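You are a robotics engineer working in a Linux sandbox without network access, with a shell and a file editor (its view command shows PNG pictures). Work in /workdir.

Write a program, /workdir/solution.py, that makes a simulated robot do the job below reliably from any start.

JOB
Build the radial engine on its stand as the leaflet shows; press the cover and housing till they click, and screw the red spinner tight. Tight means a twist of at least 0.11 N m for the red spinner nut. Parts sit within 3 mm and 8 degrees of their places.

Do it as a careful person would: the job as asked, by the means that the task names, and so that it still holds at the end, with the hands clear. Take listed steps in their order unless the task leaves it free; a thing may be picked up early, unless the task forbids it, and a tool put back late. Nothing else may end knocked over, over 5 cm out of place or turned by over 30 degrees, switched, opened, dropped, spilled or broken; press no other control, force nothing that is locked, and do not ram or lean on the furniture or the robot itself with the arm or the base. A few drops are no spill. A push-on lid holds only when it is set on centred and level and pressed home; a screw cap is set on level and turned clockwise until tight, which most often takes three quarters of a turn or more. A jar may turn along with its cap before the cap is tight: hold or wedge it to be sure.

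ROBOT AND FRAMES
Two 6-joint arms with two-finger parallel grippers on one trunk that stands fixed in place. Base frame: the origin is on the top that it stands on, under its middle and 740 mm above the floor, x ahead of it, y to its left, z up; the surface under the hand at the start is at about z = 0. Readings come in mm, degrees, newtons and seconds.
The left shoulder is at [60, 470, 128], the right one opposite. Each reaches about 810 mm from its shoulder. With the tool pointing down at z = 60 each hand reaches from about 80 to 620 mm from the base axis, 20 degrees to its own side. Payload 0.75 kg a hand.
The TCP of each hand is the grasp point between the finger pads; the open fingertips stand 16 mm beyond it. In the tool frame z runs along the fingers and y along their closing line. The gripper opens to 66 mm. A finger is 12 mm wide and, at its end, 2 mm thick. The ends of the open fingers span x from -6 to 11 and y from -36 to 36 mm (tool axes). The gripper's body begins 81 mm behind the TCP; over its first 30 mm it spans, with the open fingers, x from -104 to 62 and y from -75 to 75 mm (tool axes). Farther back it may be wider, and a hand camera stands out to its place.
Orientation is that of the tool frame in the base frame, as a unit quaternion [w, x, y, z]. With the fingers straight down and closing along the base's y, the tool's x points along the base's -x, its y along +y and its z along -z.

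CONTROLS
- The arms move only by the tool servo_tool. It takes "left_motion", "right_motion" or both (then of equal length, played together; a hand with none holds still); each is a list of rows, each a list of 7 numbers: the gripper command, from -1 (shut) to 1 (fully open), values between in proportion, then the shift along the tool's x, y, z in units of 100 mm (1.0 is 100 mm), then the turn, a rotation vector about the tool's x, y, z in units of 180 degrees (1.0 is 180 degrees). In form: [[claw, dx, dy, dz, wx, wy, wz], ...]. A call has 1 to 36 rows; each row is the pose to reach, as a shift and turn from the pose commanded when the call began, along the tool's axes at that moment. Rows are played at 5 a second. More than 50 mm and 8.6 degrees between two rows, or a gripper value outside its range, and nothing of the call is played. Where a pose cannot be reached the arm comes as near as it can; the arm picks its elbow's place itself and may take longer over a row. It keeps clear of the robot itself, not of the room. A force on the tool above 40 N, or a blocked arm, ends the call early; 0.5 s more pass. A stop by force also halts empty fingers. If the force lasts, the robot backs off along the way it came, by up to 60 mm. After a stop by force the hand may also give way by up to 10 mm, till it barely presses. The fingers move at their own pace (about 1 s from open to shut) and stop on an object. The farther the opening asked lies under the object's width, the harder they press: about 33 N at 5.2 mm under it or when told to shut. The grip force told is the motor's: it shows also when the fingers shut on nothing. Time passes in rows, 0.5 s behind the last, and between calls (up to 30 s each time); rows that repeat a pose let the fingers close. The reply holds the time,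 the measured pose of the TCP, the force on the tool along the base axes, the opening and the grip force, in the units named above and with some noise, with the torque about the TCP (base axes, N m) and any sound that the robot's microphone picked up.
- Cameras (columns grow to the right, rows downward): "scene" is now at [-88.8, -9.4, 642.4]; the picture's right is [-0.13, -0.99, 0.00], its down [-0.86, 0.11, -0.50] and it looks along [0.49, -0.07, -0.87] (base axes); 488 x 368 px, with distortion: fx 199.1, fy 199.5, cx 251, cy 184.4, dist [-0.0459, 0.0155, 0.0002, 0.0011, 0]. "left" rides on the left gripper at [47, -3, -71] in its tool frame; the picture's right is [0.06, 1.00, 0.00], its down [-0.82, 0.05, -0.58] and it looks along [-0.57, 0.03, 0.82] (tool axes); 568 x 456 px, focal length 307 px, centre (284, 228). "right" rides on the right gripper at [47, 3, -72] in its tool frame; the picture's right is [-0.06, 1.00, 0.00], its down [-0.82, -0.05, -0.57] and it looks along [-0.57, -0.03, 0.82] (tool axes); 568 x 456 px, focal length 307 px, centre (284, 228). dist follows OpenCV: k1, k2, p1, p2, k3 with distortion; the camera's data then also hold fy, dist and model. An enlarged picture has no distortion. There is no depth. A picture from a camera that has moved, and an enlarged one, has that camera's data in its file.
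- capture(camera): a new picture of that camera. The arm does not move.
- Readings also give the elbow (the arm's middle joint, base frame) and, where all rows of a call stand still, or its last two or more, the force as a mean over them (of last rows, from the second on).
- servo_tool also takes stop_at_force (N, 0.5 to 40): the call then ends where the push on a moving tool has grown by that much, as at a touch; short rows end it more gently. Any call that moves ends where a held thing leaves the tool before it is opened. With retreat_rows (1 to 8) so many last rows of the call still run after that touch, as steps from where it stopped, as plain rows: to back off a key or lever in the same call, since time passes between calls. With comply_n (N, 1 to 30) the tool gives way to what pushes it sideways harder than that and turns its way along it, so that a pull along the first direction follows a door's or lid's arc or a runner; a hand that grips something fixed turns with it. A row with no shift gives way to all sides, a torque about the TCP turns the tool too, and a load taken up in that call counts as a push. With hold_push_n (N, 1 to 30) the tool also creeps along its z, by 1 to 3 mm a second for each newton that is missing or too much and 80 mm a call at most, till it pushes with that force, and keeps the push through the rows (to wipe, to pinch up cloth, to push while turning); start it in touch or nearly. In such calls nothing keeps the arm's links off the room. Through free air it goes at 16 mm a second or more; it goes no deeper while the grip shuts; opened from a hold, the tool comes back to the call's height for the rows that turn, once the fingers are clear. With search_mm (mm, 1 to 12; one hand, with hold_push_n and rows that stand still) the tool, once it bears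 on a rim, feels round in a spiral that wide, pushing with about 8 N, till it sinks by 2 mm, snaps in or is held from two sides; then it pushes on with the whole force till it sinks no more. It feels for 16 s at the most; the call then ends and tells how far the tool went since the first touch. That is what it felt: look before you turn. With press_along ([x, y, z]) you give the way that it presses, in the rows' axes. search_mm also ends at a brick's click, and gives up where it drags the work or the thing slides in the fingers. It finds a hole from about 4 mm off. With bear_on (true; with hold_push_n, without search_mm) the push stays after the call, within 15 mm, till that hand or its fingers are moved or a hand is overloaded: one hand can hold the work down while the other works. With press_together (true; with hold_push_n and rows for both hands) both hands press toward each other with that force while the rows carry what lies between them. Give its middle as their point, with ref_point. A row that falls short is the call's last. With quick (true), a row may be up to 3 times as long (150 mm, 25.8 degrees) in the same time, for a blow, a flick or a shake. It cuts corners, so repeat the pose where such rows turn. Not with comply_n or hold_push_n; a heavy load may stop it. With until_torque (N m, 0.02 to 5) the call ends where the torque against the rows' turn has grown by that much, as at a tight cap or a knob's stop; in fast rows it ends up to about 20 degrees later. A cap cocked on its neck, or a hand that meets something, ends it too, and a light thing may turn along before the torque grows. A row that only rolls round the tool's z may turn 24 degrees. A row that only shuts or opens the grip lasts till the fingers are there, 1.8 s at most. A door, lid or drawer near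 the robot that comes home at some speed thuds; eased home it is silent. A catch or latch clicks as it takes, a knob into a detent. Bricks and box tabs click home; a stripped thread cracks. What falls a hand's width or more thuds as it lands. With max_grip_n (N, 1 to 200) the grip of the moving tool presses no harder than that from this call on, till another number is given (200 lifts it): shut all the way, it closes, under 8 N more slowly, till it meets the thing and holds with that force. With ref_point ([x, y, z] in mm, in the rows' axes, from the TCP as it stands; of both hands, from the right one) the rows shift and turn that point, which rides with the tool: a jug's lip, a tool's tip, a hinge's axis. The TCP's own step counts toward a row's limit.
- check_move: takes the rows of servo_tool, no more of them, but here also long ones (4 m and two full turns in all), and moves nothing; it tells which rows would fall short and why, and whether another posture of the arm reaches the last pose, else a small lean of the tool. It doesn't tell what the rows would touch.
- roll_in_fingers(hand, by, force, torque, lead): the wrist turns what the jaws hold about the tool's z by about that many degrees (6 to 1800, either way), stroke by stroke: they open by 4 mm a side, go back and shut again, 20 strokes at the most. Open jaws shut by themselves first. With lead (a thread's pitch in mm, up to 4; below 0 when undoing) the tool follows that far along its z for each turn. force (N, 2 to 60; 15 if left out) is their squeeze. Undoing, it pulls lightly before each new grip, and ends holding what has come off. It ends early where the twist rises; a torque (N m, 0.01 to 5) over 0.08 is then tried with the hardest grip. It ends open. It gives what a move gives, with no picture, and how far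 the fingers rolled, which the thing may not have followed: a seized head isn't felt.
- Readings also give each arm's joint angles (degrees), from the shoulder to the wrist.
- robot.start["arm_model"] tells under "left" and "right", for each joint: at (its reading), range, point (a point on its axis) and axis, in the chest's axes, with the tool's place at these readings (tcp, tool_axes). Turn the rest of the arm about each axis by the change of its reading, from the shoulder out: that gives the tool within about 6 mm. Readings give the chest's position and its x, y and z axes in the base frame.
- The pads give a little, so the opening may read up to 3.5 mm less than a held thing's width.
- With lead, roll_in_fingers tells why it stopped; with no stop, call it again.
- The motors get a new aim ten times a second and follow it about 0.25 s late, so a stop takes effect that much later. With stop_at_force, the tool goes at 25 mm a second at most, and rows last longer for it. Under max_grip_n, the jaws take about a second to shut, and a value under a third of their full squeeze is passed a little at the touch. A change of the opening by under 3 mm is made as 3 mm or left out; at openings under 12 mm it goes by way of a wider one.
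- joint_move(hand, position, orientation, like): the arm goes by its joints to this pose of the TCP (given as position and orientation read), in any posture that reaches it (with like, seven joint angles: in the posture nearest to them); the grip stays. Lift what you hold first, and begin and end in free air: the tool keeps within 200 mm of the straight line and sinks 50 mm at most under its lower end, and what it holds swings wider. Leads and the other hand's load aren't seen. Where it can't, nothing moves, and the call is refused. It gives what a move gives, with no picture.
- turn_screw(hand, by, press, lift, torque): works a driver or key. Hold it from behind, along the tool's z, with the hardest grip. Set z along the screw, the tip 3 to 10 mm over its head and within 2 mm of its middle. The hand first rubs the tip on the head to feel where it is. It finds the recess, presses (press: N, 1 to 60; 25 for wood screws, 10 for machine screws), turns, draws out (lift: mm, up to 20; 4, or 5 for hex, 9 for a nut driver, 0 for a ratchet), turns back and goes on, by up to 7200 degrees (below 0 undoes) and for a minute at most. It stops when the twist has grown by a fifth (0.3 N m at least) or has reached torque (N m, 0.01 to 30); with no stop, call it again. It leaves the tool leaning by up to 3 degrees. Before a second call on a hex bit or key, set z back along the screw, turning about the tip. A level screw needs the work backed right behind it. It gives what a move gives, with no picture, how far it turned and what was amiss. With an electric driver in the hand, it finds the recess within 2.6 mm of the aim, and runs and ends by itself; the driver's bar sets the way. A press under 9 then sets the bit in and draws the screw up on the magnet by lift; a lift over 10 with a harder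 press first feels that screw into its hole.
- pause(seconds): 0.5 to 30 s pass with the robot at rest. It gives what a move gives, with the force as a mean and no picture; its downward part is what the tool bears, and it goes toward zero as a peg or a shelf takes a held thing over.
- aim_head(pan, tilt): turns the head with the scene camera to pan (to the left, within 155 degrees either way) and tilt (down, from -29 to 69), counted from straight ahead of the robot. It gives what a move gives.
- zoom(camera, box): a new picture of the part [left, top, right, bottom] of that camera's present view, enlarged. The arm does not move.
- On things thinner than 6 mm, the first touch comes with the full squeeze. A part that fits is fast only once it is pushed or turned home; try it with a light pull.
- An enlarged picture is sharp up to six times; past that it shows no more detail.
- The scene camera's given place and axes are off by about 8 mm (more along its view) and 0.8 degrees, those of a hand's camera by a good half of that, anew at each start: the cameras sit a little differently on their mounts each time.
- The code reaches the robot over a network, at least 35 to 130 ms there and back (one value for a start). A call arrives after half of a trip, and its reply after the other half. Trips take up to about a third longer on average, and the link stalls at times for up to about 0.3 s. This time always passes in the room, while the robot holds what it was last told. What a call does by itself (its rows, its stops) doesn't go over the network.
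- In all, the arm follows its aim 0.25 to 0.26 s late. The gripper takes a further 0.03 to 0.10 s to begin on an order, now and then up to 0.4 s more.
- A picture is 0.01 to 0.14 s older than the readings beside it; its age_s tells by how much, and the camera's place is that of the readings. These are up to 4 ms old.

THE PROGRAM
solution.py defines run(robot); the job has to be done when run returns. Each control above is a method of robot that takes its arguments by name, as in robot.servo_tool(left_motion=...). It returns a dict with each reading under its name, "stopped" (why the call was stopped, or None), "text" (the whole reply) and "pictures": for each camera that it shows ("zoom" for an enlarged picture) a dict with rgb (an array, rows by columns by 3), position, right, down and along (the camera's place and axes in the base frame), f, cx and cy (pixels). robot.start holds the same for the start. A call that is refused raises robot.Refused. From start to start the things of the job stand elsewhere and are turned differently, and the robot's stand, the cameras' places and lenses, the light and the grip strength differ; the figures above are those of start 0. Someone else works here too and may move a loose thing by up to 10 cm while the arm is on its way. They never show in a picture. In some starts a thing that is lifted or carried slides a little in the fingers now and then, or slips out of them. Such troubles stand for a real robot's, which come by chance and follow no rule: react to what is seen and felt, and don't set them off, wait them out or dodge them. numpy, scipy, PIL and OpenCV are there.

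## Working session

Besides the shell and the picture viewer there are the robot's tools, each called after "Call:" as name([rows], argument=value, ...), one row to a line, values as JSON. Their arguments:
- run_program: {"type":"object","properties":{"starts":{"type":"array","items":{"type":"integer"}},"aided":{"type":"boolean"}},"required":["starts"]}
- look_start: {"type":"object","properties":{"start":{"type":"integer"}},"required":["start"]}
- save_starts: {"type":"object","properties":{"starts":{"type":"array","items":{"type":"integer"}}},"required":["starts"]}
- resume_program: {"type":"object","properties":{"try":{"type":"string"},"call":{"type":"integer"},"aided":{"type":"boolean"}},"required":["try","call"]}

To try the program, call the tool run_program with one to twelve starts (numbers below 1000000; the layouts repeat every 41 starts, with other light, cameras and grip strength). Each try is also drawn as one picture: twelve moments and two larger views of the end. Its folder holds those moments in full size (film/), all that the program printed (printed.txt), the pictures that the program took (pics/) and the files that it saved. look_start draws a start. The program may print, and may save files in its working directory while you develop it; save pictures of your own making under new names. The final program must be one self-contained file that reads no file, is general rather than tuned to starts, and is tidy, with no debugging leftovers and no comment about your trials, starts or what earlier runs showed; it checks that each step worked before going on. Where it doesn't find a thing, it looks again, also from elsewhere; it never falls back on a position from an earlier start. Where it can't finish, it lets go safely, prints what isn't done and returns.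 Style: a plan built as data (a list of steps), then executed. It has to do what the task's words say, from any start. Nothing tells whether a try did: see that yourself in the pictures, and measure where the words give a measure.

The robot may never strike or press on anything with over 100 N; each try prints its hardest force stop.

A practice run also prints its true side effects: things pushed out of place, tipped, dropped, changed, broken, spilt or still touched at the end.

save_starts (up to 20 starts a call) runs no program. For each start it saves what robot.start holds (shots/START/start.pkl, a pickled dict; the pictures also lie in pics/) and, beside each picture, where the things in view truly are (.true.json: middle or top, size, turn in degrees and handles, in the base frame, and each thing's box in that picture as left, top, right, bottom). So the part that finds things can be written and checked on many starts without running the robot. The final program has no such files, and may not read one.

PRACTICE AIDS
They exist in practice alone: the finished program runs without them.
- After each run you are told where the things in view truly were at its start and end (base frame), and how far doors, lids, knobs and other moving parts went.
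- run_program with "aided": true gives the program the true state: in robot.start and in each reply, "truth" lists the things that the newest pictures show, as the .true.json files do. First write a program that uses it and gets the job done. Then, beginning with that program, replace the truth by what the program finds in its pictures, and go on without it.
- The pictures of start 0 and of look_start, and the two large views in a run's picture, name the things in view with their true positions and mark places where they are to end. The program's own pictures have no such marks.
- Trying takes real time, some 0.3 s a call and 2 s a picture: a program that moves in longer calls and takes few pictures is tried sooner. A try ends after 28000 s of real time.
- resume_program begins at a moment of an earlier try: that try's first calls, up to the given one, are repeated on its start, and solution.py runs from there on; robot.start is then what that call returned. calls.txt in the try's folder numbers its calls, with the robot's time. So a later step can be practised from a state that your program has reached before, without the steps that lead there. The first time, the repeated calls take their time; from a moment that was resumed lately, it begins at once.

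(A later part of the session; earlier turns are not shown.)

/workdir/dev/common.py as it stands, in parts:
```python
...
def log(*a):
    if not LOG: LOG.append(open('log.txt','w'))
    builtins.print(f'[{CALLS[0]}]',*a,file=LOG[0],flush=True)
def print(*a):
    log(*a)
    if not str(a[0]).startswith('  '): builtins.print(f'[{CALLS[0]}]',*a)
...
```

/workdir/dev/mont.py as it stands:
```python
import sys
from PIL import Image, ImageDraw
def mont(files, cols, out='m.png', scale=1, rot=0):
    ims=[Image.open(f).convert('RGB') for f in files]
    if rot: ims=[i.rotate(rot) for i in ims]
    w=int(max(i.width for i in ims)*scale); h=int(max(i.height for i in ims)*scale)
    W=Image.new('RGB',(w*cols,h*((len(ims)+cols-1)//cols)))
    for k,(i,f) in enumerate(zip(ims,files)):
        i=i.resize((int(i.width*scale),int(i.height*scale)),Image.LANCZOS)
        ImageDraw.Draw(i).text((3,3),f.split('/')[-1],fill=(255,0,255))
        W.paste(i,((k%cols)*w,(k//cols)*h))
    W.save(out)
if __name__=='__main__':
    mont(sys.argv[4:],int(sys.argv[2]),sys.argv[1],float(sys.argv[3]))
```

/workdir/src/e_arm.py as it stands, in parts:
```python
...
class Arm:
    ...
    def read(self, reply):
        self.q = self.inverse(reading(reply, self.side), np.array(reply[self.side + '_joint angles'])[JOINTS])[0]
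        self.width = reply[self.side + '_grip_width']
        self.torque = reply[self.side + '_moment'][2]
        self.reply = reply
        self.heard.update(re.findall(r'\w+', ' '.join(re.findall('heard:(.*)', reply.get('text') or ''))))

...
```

```bash
cd /workdir && awk -F'[][]' '$2>=636 && $2<=690' runs/041_start140/log.txt | grep -v "true " | cut -c1-190; python3 - <<'EOF'
import re,glob,numpy as np
for f in sorted(glob.glob('runs/041*/log.txt')):
    L=open(f).read().split('\n')
    for i,l in enumerate(L):
        if 'push (5,)' in l:
            v=lambda s,k=0:[float(x) for x in re.findall(r'\[([^\]]*)\]',s)[1+k].split()]
            held=v([x for x in L[:i] if ' held [' in x][-1]); st=v([x for x in L[:i] if 'both:' in x][-1]); zp=v(l)[2]
            r=[x for x in L[i:] if ' roll ' in x][0]; z=float(r.split()[-1]); b=[x for x in L[i:] if 'both:' in x][0]; h2=v([x for x in L[i:] if ' held [' in x][0])
            s=[x for x in L[i:] if ' seat [' in x]
            print(f[9:17],'above pushed %.1f rolled %.1f drawn %.1f'%(zp-held[2]-st[2]-134.7,z-held[2]-st[2]-134.7,zp-z),'vision',v(b,1)[:3],'slide %.1f'%(h2[2]-held[2]),'free',v(s[0])[:3] if s else '', r.split()[-2])
EOF
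```

```text
[636]       see_load spinner 0.82
[636]    held [ 4.74  0.73  2.21  0.15 -0.27  8.37] 26.6
[648]    home_in [-1.34  0.04  0.15 -0.35 -0.45 -0.16] [-8.9 14.3 -6.1]
[650]       see_load spinner 0.70
[650]    held [ 5.42  0.55  2.09 -0.39  1.43  6.07] 26.6
[650]       see_engine stand 0.67
[650]    both: stand [365.33  23.25  -1.91  -0.25   0.05  -0.27] rel [-0.01  0.86 18.71  0.4  -0.87  3.  ]
[652]    lined up [ 0.1  -0.5   6.56  0.37 -0.66  0.06]
[653]    sink [10.6] [ 3.7 -8.4 11.5] load z 140.9
[654]    push (5,) [365.06  17.28 143.05] [-9.2 12.4  1.6]
[655]    servo_tool SAYS ['heard: pop, pop']
[655]    roll (np.float64(316.9388532913571), 10) True -159.6 0.13 142.9
[656]       YAWS {'propeller': (-94.0, 128.0), 'cover': (0.0, 80.0), 'housing': (121.0, 111.0), 'nut': (127.0, 156.0)} nut-housing 6.0
[659]       see_load spinner 0.63
[659]    held [ 5.57  0.75  2.01 -0.37  0.32  8.4 ] 26.2
[659]       see_engine stand 0.69
[659]    both: stand [364.19  23.12   1.26   0.37   0.49  -0.72] rel [ 0.16 -0.42  5.37  0.81 -0.18 41.11]
[664]    home_in [-0.01 -0.33 -1.31  0.24  0.25 -0.39] [-6.1  9.7 -3.7]
[666]       see_load spinner 0.65
[666]    held [ 5.53  1.05  1.99 -0.25  0.27 10.95] 26.2
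[666]       see_engine stand 0.48
[666]       see_engine stand 0.48
[666]    both: stand [365.29  23.75  -0.12   0.36   0.12  -0.44] rel [ 0.63  0.15 19.68 -0.22 -0.16 -2.44]
[670]    lined up [-0.52 -0.37  3.41  0.12  0.07 -0.4 ]
[671]    sink [7.4] [-7.7 11.3  1.1] load z 144.6
[672]    push (5,) [368.11  17.03 146.38] [ 0.7 -3.2 12.3]
[673]    roll (np.float64(321.2710697918432), 10) True -159.5 0.11 140.7
[674]       YAWS {'propeller': (-148.0, 128.0), 'cover': (-1.0, 80.0), 'housing': (67.0, 111.0), 'nut': (132.0, 156.0)} nut-housing 65.0
[677]       see_load spinner 0.68
[677]    held [ 6.35  0.84  0.56 -1.08 -0.01  9.42] 25.9
[677]       see_engine stand 0.50
[677]       see_engine stand 0.51
[677]    both: stand [364.57  23.07  -1.13  -0.02  -0.01  -1.33] rel [ 0.91 -0.05  7.01  0.77  1.3  41.16]
[679]    grip (35.9,) 35.8
[683]       see_engine stand 0.54
[683]       see_seat spinner 0.74
[683]    seat [ 0.3   0.29  6.02 -0.24  0.29 -0.48]
[683] STEP screw the spinner tight t 729.1 real 1287
[685]       see_engine stand 0.64
[689]    home_in [ 0.01  0.09  0.28 -0.07 -0.13 -0.19] [ 0.5 -2.6  2.8]
start139 above pushed 5.8 rolled 3.8 drawn 1.9 vision [0.75, 0.23, 5.17] slide -1.1 free [0.03, 0.01, 5.29] 0.17
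start140 above pushed 8.2 rolled 8.0 drawn 0.2 vision [0.16, -0.42, 5.37] slide -0.1 free [0.3, 0.29, 6.02] 0.13
start140 above pushed 9.8 rolled 4.1 drawn 5.7 vision [0.91, -0.05, 7.01] slide -1.4 free [0.3, 0.29, 6.02] 0.11
start166 above pushed 6.3 rolled 4.5 drawn 1.8 vision [0.22, -0.14, 5.33] slide -0.9 free [0.15, -0.08, 5.35] 0.12
start167 above pushed 5.7 rolled 3.7 drawn 1.9 vision [-0.02, -0.16, 5.3] slide -0.6 free [-0.03, -0.02, 5.41] 0.12
start169 above pushed 5.8 rolled 4.2 drawn 1.5 vision [-0.25, 0.1, 5.37] slide -0.7 free [0.01, 0.16, 5.21] 0.12
start170 above pushed 5.5 rolled 4.0 drawn 1.5 vision [0.04, -0.38, 5.35] slide -0.8 free [0.04, -0.0, 5.81] 0.13
start171 above pushed 4.8 rolled 3.1 drawn 1.7 vision [-0.46, -0.47, 4.84] slide -1.5 free [-0.12, -0.28, 6.1] 0.13
start174 above pushed 5.9 rolled 4.2 drawn 1.7 vision [-0.83, -1.83, -4.79] slide 9.5 free  0.14
start175 above pushed 6.1 rolled 4.4 drawn 1.8 vision [-0.48, 0.19, 5.35] slide -0.7 free [-0.02, 0.0, 5.23] 0.14
start176 above pushed 6.3 rolled 4.9 drawn 1.4 vision [0.01, -0.28, 5.73] slide -0.5 free [-0.02, 0.04, 5.39] 0.13
start177 above pushed 4.9 rolled 2.7 drawn 2.2 vision [0.03, -0.51, 5.34] slide -1.8 free [0.05, -0.02, 6.02] 0.15
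start182 above pushed 6.0 rolled 4.1 drawn 1.9 vision [0.2, -0.59, 6.22] slide -1.0 free [-0.01, 0.03, 5.44] 0.08
```

```bash
cd /workdir && rm -f m.png; python3 dev/mont.py m.png 1 1.2 runs/041_start174/d0923.jpg runs/041_start174/d0934.jpg
```

```text
(no output)
```

View /workdir/m.png

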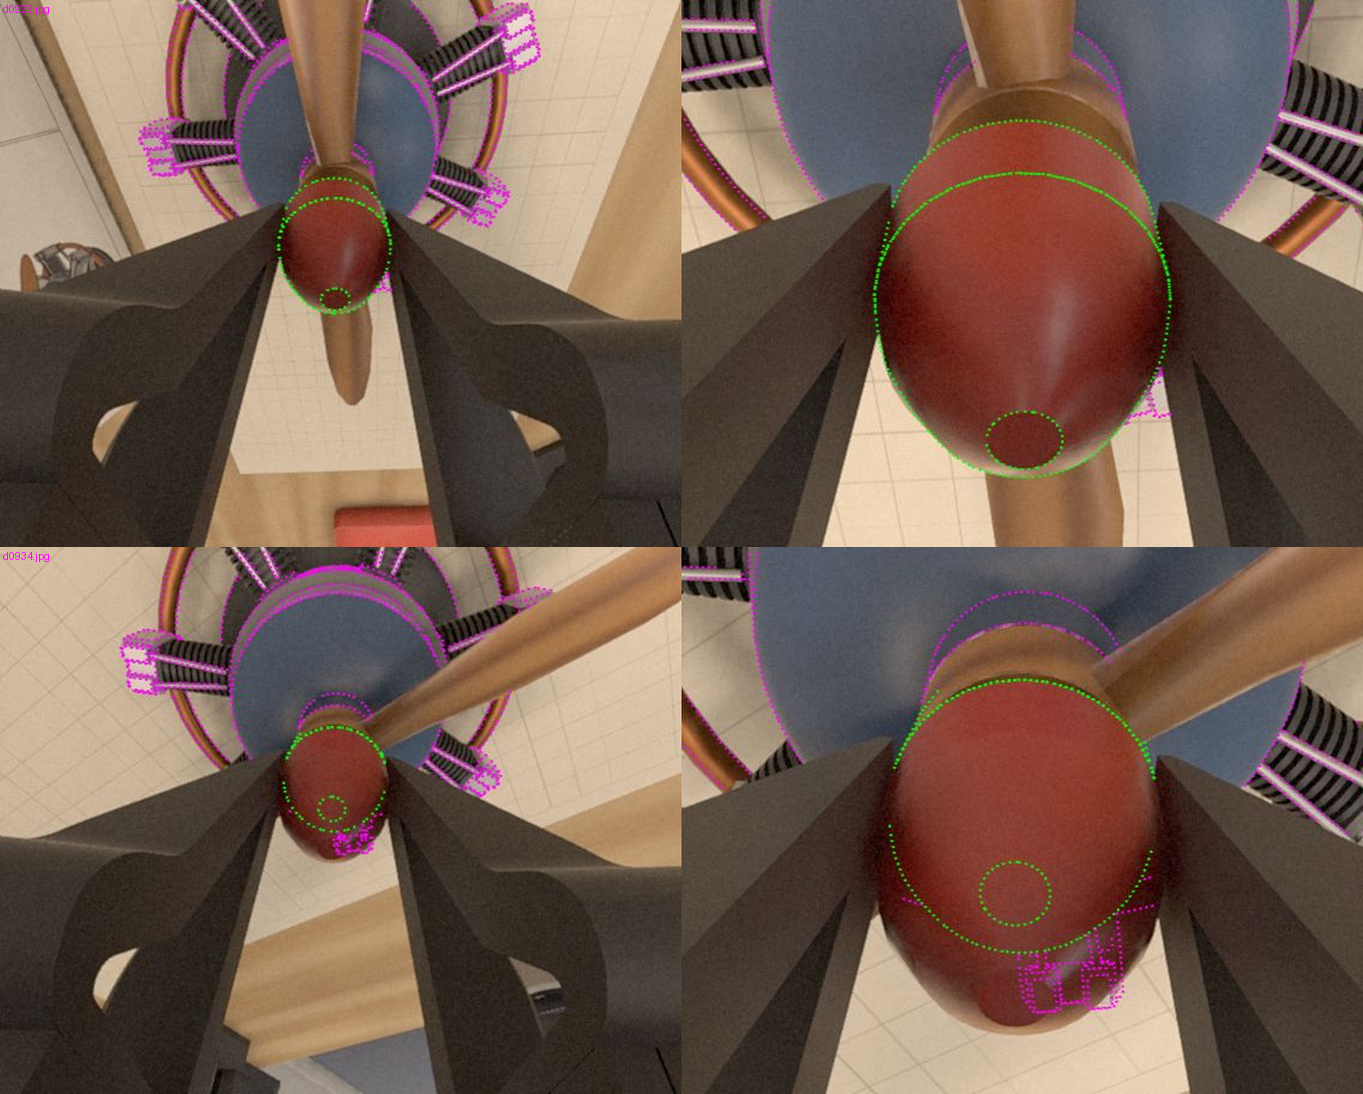

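```bash
cd /workdir && p(){ echo "=== $1"; awk -F'[][]' -v a=$2 -v b=$3 '$2>=a && $2<=b' runs/041_start$1/log.txt | grep -v "$4" | cut -c1-170; }; p 140 78 122 "true \|      gear\|      cov\|      hous\|      prop\|      spin"; p 170 488 540 "zzz"; p 175 686 704 zzz
```

```text
=== 140
[78]       see_engine stand 0.74
[78]       see_seat cylinder 0.77
[78]    seat [-0.21 -0.44 -0.26 -0.19 -0.25 -0.71]
[78] STEP fit cylinder 2 t 90.3 real 144
[78]   CHOOSE cylinder [423.9  375.67   5.     0.     0.   -70.17] seat 51 left grasp 180 0
[81]       locate cylinder 0.76
[81]   CHOOSE cylinder [424.35 376.23   4.74  -0.34   0.26 -65.84] seat 51 left grasp 180 0
[85]    home_in [ 0.45  0.33 -0.19 -0.07 -0.02 -0.18] [ 1.2 -1.2  3. ]
[87]    grip (0,) 0.0
[91] Trouble: the cylinder is not in the fingers.
[91] failed: fit cylinder 2
[91] STEP recover t 103.5 real 161
[94]    grip (10.0,) 9.9
[108]    found all stand [365.    20.48   0.     0.     0.     0.18]
[108]        cylinder [444. 227.   5.   0.   0. -50.]
[108]        cylinder [525. 323.   5.   0.   0. 100.]
[108]        cylinder [452. 457.   5.   0.   0. 130.]
[108]        cylinder [356. 187.   5.   0.   0. 170.]
[108]        cylinder [359. 406.   5.   0.   0. -70.]
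[108]        cylinder [340. 469.   5.   0.   0. -80.]
[108] STEP fit cylinder 2 t 113.3 real 176
[108]   CHOOSE cylinder [444.01 227.05   5.     0.     0.   -50.04] seat 51 left grasp 180 10
[111]       locate cylinder 0.79
[111]   CHOOSE cylinder [445.5  227.91   4.37  -0.55  -0.1  -51.83] seat 51 left grasp 180 10
[113]    home_in [ 0.93  0.08  0.6   0.08  0.22 -0.02] [ 0.1 -1.7  2.9]
[115]    grip (0,) 20.2
[119]       see_load cylinder 0.73
[119]    held [  -4.34   -0.17    2.12   16.66   -0.46 -179.01] 20.2
=== 170
[488] STEP fit gear 1 t 489.8 real 726
[488]   CHOOSE gear [ 310.01 -305.15    5.      0.      0.      0.03] seat 180 right grasp 75 -10
[491]       locate gear 0.70
[491]   CHOOSE gear [ 312.23 -305.38    7.48    0.74   -0.77   -3.7 ] seat 180 right grasp 75 -10
[495]    home_in [ 0.31  0.07  0.07 -0.18  0.05 -0.2 ] [-0.4  0.2  2.3]
[497]    grip (0,) 17.1
[501]       see_load gear 0.76
[501]    held [-0.02 -0.49  5.47  6.69 -9.7  79.19] 17.1
[502]    servo_tool SAYS ['stopped in row 9 (right hand): the held thing left the tool; the commanded pose is now the measured one']
[502] Trouble: the right arm stopped on its way.
[502] failed: fit gear 1
[502] STEP recover t 506.8 real 743
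[505]    grip (10.0,) 10.1
[519]    found all stand [367.72  10.48   0.     0.     0.    -0.2 ]
[519]        gear [ 515. -277.    5.    0.    0.   -0.]
[519]        gear [ 296. -267.    5.    0.    0.    0.]
[519]        gear [ 455. -420.    5.    0.    0.    0.]
[519]        gear [481.  71.   5.   0.   0.   0.]
[519]        housing [ 408. -315.    5.    0.    0.    0.]
[519]        propeller [ 232. -185.    5.    0.    0.   22.]
[519]        spinner [199. 123.   5.   0.   0.   0.]
[519]        true planet gear [485.0, 76.0, 12.0] [19.0, 18.0, 13.0] -135.0 tilt 0
[519]        true planet gear [301.0, -263.0, 12.0] [19.0, 18.0, 13.0] -40.0 tilt 0
[519]        true planet gear [464.0, -419.0, 10.0] [19.0, 18.0, 13.0] 70.0 tilt 33
[519]        true wooden propeller [236.0, -181.0, 12.0] [228.0, 26.0, 14.0] 21.0 tilt 0
[519]        true blue gear housing [412.0, -311.0, 37.0] [79.0, 79.0, 63.0] 150.0 tilt 0
[519]        true red spinner nut [203.0, 128.0, 21.0] [28.0, 28.0, 31.0] 106.0 tilt 0
[519] STEP fit gear 1 t 516.2 real 757
[519]   CHOOSE gear [ 515.31 -277.48    5.      0.      0.     -0.03] seat 180 right grasp 0 -10
[522]       locate gear 0.78
[522]   CHOOSE gear [ 518.57 -280.05    6.91   -1.65   27.78   -7.56] seat 180 right grasp 45 -26
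[526]       locate gear 0.92
[526]   CHOOSE gear [ 518.64 -279.75    6.74   -0.45   27.91   -7.69] seat 180 right grasp 45 -26
[530]    home_in [ 0.11  0.5   0.1  -0.08 -0.15  0.3 ] [ 1.7 -0.4  2.6]
[532]    grip (0,) 17.6
[536]       see_load gear 0.85
[536]    held [ -0.65  -0.78   4.45  12.05 -22.72  52.22] 17.6
=== 175
[689]       see_engine stand 0.77
[691]    home_in [ 0.21 -0.55 -0.61 -0.08 -0.03  0.07] [0.3 2.  3.6]
[694]    servo_tool SAYS ['stopped in row 2 (right hand): the held thing left the tool; the commanded pose is now the measured one']
[694]    grip (26,) 24.8
[696]    grip (34.7,) 34.7
[700]       see_engine stand 0.63
[700]       see_propeller propeller 0.92
[700]    propeller -7.609600538400514
[701]       YAWS {'propeller': (-98.0, 127.0), 'cover': (87.0, 80.0), 'housing': (-68.0, 110.0), 'nut': (148.0, 150.0)} nut-housing 216.0
[703]       see_engine stand 0.78
```

```bash
cd /workdir && p(){ echo "=== $1"; awk -F'[][]' -v a=$2 -v b=$3 '$2>=a && $2<=b' runs/041_start$1/log.txt | grep -v "$4" | cut -c1-150; }; p 174 300 345 "see_load\|see_engine"; p 174 395 421 "zzz";  p 174 596 745 "see_load\|home_in\|see_engine"
```

```text
=== 174
[300]    held [ -1.44   0.64   3.56 -28.87  -7.88 176.65] 20.2
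[300]       see_both stand 0.66
[300]    both: stand [371.1   21.64   0.49   0.28   0.4    0.05] rel [-0.32 -0.04  1.01  0.7   0.96 -0.18]
[302]    grip (30.2,) 30.1
[306]       see_seat cylinder 0.75
[306]    seat [ 0.37 -0.26 -0.24 -0.41 -0.49 -0.24]
[306] STEP fit cylinder 6 t 330.7 real 478
[306]   CHOOSE cylinder [433.03  21.12  52.43  -0.11   2.99  -0.12] seat -103 left grasp 180 18
[309]       locate cylinder 0.72
[309]   CHOOSE cylinder [433.27  21.23  52.63  -0.08   3.13   0.01] seat -103 left grasp 180 18
[311]    home_in [-0.11 -0.39  0.02  0.02 -0.02  0.02] [-0.7  0.5  2.8]
[313]    grip (0,) 20.2
[317]    held [ -4.38   0.2    0.28 -22.45  -0.36 176.9 ] 20.2
[320]    home_in [ 0.65  0.17 -0.05 -0.27  0.24 -0.07] [ 0.4 -0.8  3.6]
[322]    held [ -5.75   0.25   1.07 -20.72  -1.03 177.32] 20.2
[322]       see_both stand 0.76
[322]    both: stand [370.88  21.49   0.63   0.43   0.02   0.01] rel [ 0.67  0.32 30.48 -0.39 -1.01 -0.04]
[328]    lined up [ 0.2   0.65  3.61 -0.1  -0.49 -0.11]
[329]    sink [7.6] [-8.5 10.8  2.1] load z 64.6
[332]    home_in [ 0.31 -0.23  0.38  0.48  0.11 -0.11] [-1.6 -0.6  2.4]
[334]    held [ -5.51   0.27   0.8  -24.15  -1.39 177.27] 19.8
[334]       see_both stand 0.61
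[334]    both: stand [370.77  21.29   1.28   0.38   0.14   0.  ] rel [-0.59 -0.19 31.55 -0.54  2.38 -0.38]
[336]    lined up [ 0.16  0.03  4.25  0.53 -0.36  0.13]
[337]    sink [8.2] [-4.6  5.6  3.4] load z 64.9
[340]    held [  0.65   0.48  -3.62 -57.35  -2.11 168.97] 19.5
[340]       see_both stand 0.79
[340]    both: stand [371.1   21.7    0.54   0.45  -0.07   0.07] rel [-1.63  0.17 21.97 -0.18 21.33  0.66]
[341] Trouble: the cylinder has turned in the fingers.
[341] failed: fit cylinder 6
[341] STEP recover t 364.2 real 533
=== 174
[397]       see_engine stand 0.70
[397]       see_seat cylinder 0.73
[397]    seat [-0.49  0.32  0.64 -0.07  0.12  0.18]
[397] STEP fit cylinder 7 t 417.4 real 602
[397]   CHOOSE cylinder [388.11 351.82   5.     0.     0.   170.28] seat 0 left grasp 0 -18
[402]       locate cylinder 0.68
[402]   CHOOSE cylinder [389.21 352.5    5.76  -0.14   0.2  173.77] seat 0 left grasp 0 -18
[406]    home_in [-0.25  0.25  0.1   0.02  0.28 -0.23] [ 1.3 -0.6  3. ]
[408]    grip (0,) 20.2
[412]       see_load cylinder 0.68
[412]    held [  4.1    0.08   4.68   0.05 -17.8   -0.08] 20.2
[417]    home_in [-0.89  0.62  0.25  0.26 -0.   -0.37] [-2.3  1.8  1.5]
[419]       see_load cylinder 0.64
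[419]    held [  4.1    1.68   5.57  16.49 -17.62  -2.7 ] 19.8
[419]       see_engine stand 0.65
[419]       see_both stand 0.66
[419]    both: stand [370.86  21.42  -0.07   0.57  -0.27  -0.14] rel [ -0.25  -3.23  29.86 -16.89   0.29   0.68]
[419] Trouble: the cylinder has turned in the fingers.
[419] failed: fit cylinder 7
[419] STEP recover t 443.3 real 633
=== 174
[596]    held [  0.49  -0.62   5.34  19.98  -9.86 125.73] 17.3
[603]    held [ -0.11   0.38   7.72  29.58 -15.99 121.19] 17.0
[603]       see_both stand 0.72
[603]    both: stand [371.08  22.48   0.24   0.33   0.12   0.16] rel [ 0.89 -1.66 17.51 -8.11 -5.8   3.12]
[605]    lined up [ 0.23 -0.15  3.76  0.15 -0.13 -0.08]
[606]    sink [7.8] [-3.2 -3.4  5. ] load z 87.8
[611]    held [ -0.01   0.45   7.02  29.05 -17.42 121.18] 17.0
[611]       see_both stand 0.76
[611]    both: stand [371.05  22.5    0.2    0.33   0.06   0.03] rel [-0.92 -0.27 19.85 -1.03  0.9   0.29]
[613]    lined up [0.17 0.48 4.11 0.67 0.15 0.02]
[614]    sink [8.1] [-5.4 -6.2  3.9] load z 88.5
[619]    held [  0.23   0.24   6.77  25.49 -16.39 121.98] 17.0
[619]       see_both stand 0.69
[619]    both: stand [370.72  22.78   0.94   0.19   0.07   0.08] rel [ 0.08  0.29 19.22  2.36  2.57 -0.06]
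[623]    lined up [ 0.04 -0.06  3.7   0.38 -0.14  0.28]
[624]    sink [7.7] [-5.4 -5.8  0.5] load z 83.8
[627]    held [  0.18   0.06   5.97  26.19 -15.89 120.78] 17.3
[627]       see_both stand 0.70
[627]    both: stand [371.07  22.21  -0.46   0.56   0.13   0.35] rel [-0.13  0.11  0.27 -0.63 -1.21  0.94]
[629]    grip (27.0,) 26.6
[633]       see_seat gear 0.91
[633]    seat [ 0.16 -0.43  0.22 -0.15 -0.09  1.43]
[633] STEP fit gear 4 t 659.2 real 943
[633]   CHOOSE gear [ 524. -252.    5.    0.    0.    0.] seat 0 right grasp 0 -18
[637]       locate gear 0.72
[637]   CHOOSE gear [ 527.93 -253.88    1.68    0.73    7.91    4.17] seat 0 right grasp 0 -18
[643]    grip (0,) 17.6
[647]    held [  1.38  -0.29   1.97  -2.14 -27.63  -4.96] 17.6
[654]    held [  1.69  -0.3    2.88  -1.99 -29.2   -5.1 ] 17.6
[654]       see_both stand 0.59
[654]    both: stand [371.64  22.77   1.88   0.43  -0.53   0.55] rel [-1.01  0.98 14.12  0.2   1.54  0.36]
[656]    lined up [-0.04 -0.82  5.1  -0.48  0.14 -0.09]
[657]    sink [9.1] [-8.1 -7.5  3.3] load z 87.6
[660]    held [  1.8   -0.38   2.9   -2.17 -29.93  -5.15] 17.6
[660]       see_both stand 0.78
[660]    both: stand [370.36  21.45  -0.5    0.04   0.18   0.66] rel [ 0.23 -0.72  8.95 -0.47  0.59  0.17]
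[665]    held [  1.84  -0.38   2.97  -2.37 -30.15  -5.15] 17.6
[665]       see_both stand 0.75
[665]    both: stand [370.44  21.78  -0.46   0.05  -0.49   0.81] rel [-1.06 -0.95 18.98  0.58 -0.42  0.07]
[669]    lined up [-0.16 -0.57  3.95 -0.53 -0.06  0.04]
[670]    sink [7.9] [1.  1.3 6.5] load z 87.4
[675]    held [  1.8   -0.44   2.93  -2.79 -29.79  -5.21] 17.6
[675]       see_both stand 0.77
[675]    both: stand [370.63  21.99  -0.3    0.18  -0.34   0.65] rel [-0.11 -0.05 19.33  0.33 -0.1   0.12]
[677]    lined up [ 0.07 -0.5   3.12 -0.4   0.01 -0.07]
[678]    sink [7.1] [-7.2 -7.2  3.8] load z 87.5
[683]    held [  1.89  -0.42   2.97  -2.57 -30.37  -5.31] 17.6
[683]       see_both stand 0.79
[683]    both: stand [371.12  21.66  -0.22   0.09  -0.41   0.64] rel [ 0.71  0.35 18.71 -0.27  0.49  0.06]
[685]    lined up [ 0.34 -0.04  3.7  -0.34 -0.04  0.01]
[686]    sink [7.7] [-6.2 -5.4  5.2] load z 87.4
[695]    held [  1.92  -0.4    2.93  -2.46 -30.4   -5.5 ] 17.6
[695]       see_both stand 0.76
[695]    both: stand [371.    22.09   0.2    0.23  -0.38   0.57] rel [-0.55 -0.46 19.6  -0.17  0.09  0.29]
[697]    lined up [-0.13  0.11  4.82 -0.17  0.03 -0.13]
[698]    sink [8.8] [-3.7 -3.1  4.4] load z 88.4
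[703]    held [  2.03  -0.39   2.84  -2.35 -30.95  -5.6 ] 17.6
[703]       see_both stand 0.77
[703]    both: stand [370.05  21.94  -0.09   0.17  -0.09   0.83] rel [-0.7  -0.04 20.25 -0.42  0.58 -0.04]
[705]    lined up [ 0.31 -0.3   4.29 -0.28  0.33 -0.3 ]
[706]    sink [8.3] [-3.6 -4.6  4.8] load z 87.8
[711]    held [  2.03  -0.46   2.84  -2.76 -30.97  -5.58] 17.6
[711]       see_both stand 0.78
[711]    both: stand [370.9   21.81  -0.19   0.09  -0.43   0.62] rel [ 0.54 -0.2  19.2   0.52 -0.24  0.06]
[717]    lined up [-0.6  -0.47  3.77 -0.32  0.09 -0.01]
[718]    sink [7.8] [-6.4 -4.2  4.6] load z 88.5
[723]    held [  2.03  -0.43   2.83  -2.59 -30.64  -6.05] 17.6
[723]       see_both stand 0.72
[723]    both: stand [371.64  21.94   0.6    0.    -0.72   0.71] rel [-0.19  0.04 17.53 -0.03 -0.34  0.31]
[725]    lined up [-0.2  -0.07  4.36 -0.34 -0.61 -0.08]
[726]    sink [8.4] [-0.3 -0.3  6.3] load z 88.7
[731]    held [  2.01  -0.39   2.69  -2.34 -30.41  -6.17] 17.6
[731]       see_both stand 0.78
[731]    both: stand [370.37  21.78  -0.28   0.16  -0.08   0.68] rel [-0.54 -0.41 20.69 -0.59 -0.04 -0.27]
[733]    lined up [ 0.37 -0.13  4.87 -0.27  0.11  0.24]
[734]    sink [8.9] [-9.5 -8.5  7.5] load z 92.7
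[739]    held [  2.01  -0.44   2.72  -2.59 -30.45  -6.06] 17.6
[739]       see_both stand 0.81
[739]    both: stand [370.15  21.94  -0.23   0.29   0.19   0.56] rel [ 1.42  0.36 19.28  0.25  0.42  0.4 ]
[743]    lined up [ 0.22 -0.48  3.53 -0.37  0.3   0.09]
[744]    sink [7.5] [0.5 1.  4.7] load z 88.5
[745] Trouble: the gear does not find its way in.
[745] failed: fit gear 4
[745] STEP recover t 756.7 real 1111
```

```bash
cd /workdir && rm -f m.png; python3 dev/mont.py m.png 1 1.3 runs/041_start174/d0660.jpg runs/041_start174/d0675.jpg; grep "see_load gear" runs/041_start174/log.txt | tr -s ' ' | tr '\n' ' '; awk -F'[][]' '$2>=745 && $2<=800' runs/041_start174/log.txt | grep -v "true\|see_eng" | cut -c1-150
```

```text
[535] see_load gear 0.71 [542] see_load gear 0.74 [548] see_load gear 0.71 [565] see_load gear 0.67 [571] see_load gear 0.72 [577] see_load gear 0.71 [596] see_load gear 0.75 [603] see_load gear 0.79 [611] see_load gear 0.71 [619] see_load gear 0.72 [627] see_load gear 0.97 [647] see_load gear 0.80 [654] see_load gear 0.92 [660] see_load gear 0.92 [665] see_load gear 0.93 [675] see_load gear 0.92 [683] see_load gear 0.91 [695] see_load gear 0.92 [703] see_load gear 0.92 [711] see_load gear 0.89 [723] see_load gear 0.89 [731] see_load gear 0.91 [739] see_load gear 0.91 [779] see_load gear 0.69 [786] see_load gear 0.72 [796] see_load gear 0.70 [802] see_load gear 0.65 [745] Trouble: the gear does not find its way in.
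[745] failed: fit gear 4
[745] STEP recover t 756.7 real 1111
[751]    home_in [-0.86 -0.46  0.06  0.09 -0.25  0.27] [ 0.1 -0.4  2.4]
[752]    sink [9.] [-1.2 -4.1  5.1] load z 7.2
[754]    grip (27.6,) 27.5
[756] put down gear [239.33 108.91   5.     0.     0.    40.66]
[768]    found all stand [370.59  21.16   0.     0.     0.     0.61]
[768]        gear [240. 108.   5.   0.   0.   0.]
[768]        housing [ 342. -232.    5.    0.    0.    0.]
[768]        propeller [ 229. -368.    5.    0.    0.   74.]
[768]        spinner [224. 389.   5.   0.   0.  -0.]
[768] STEP fit gear 4 t 783.0 real 1143
[768]   CHOOSE gear [240. 108.   5.   0.   0.   0.] seat 0 left grasp 0 10
[771]       locate gear 0.70
[771]   CHOOSE gear [241.59 108.94   7.96   0.25  -1.01 -10.04] seat 0 left grasp 0 10
[773]    home_in [ 0.91  0.68 -0.57 -0.04 -0.12 -0.15] [ 0.  -1.5  3.2]
[775]    grip (0,) 17.6
[779]       see_load gear 0.69
[779]    held [ 1.25  0.24  5.8  -0.87  8.86  9.31] 17.6
[784]    home_in [-0.37  0.59  0.45  0.07  0.08  0.15] [ 0.3 -0.4  3.2]
[786]       see_load gear 0.72
[786]    held [ 1.29  0.29  5.83 -0.7   9.35  9.11] 17.6
[786]       see_both stand 0.66
[786]    both: stand [370.57  21.31   0.59  -0.01   0.42   0.48] rel [ 0.33 -0.41 18.34 -0.17 -0.17  0.19]
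[790]    lined up [-0.2  -0.13  4.05  0.31  0.04 -0.37]
[791]    sink [8.1] [ 1.  -1.8  8.5] load z 89.4
[794]    home_in [-0.14  0.54 -0.44 -0.1   0.02  0.18] [ 1.1 -1.9  3.3]
[796]       see_load gear 0.70
[796]    held [ 1.34  0.28  5.84 -0.95  9.77  9.23] 17.6
[796]       see_both stand 0.65
[796]    both: stand [370.43  21.52   1.05   0.02   0.55   0.63] rel [ 0.02 -0.29 19.21  0.14 -0.32 -0.44]
[798]    lined up [ 0.08 -0.03  3.97  0.57  0.23  0.01]
[799]    sink [8.] [-5.   7.1 -0.2] load z 82.8
```

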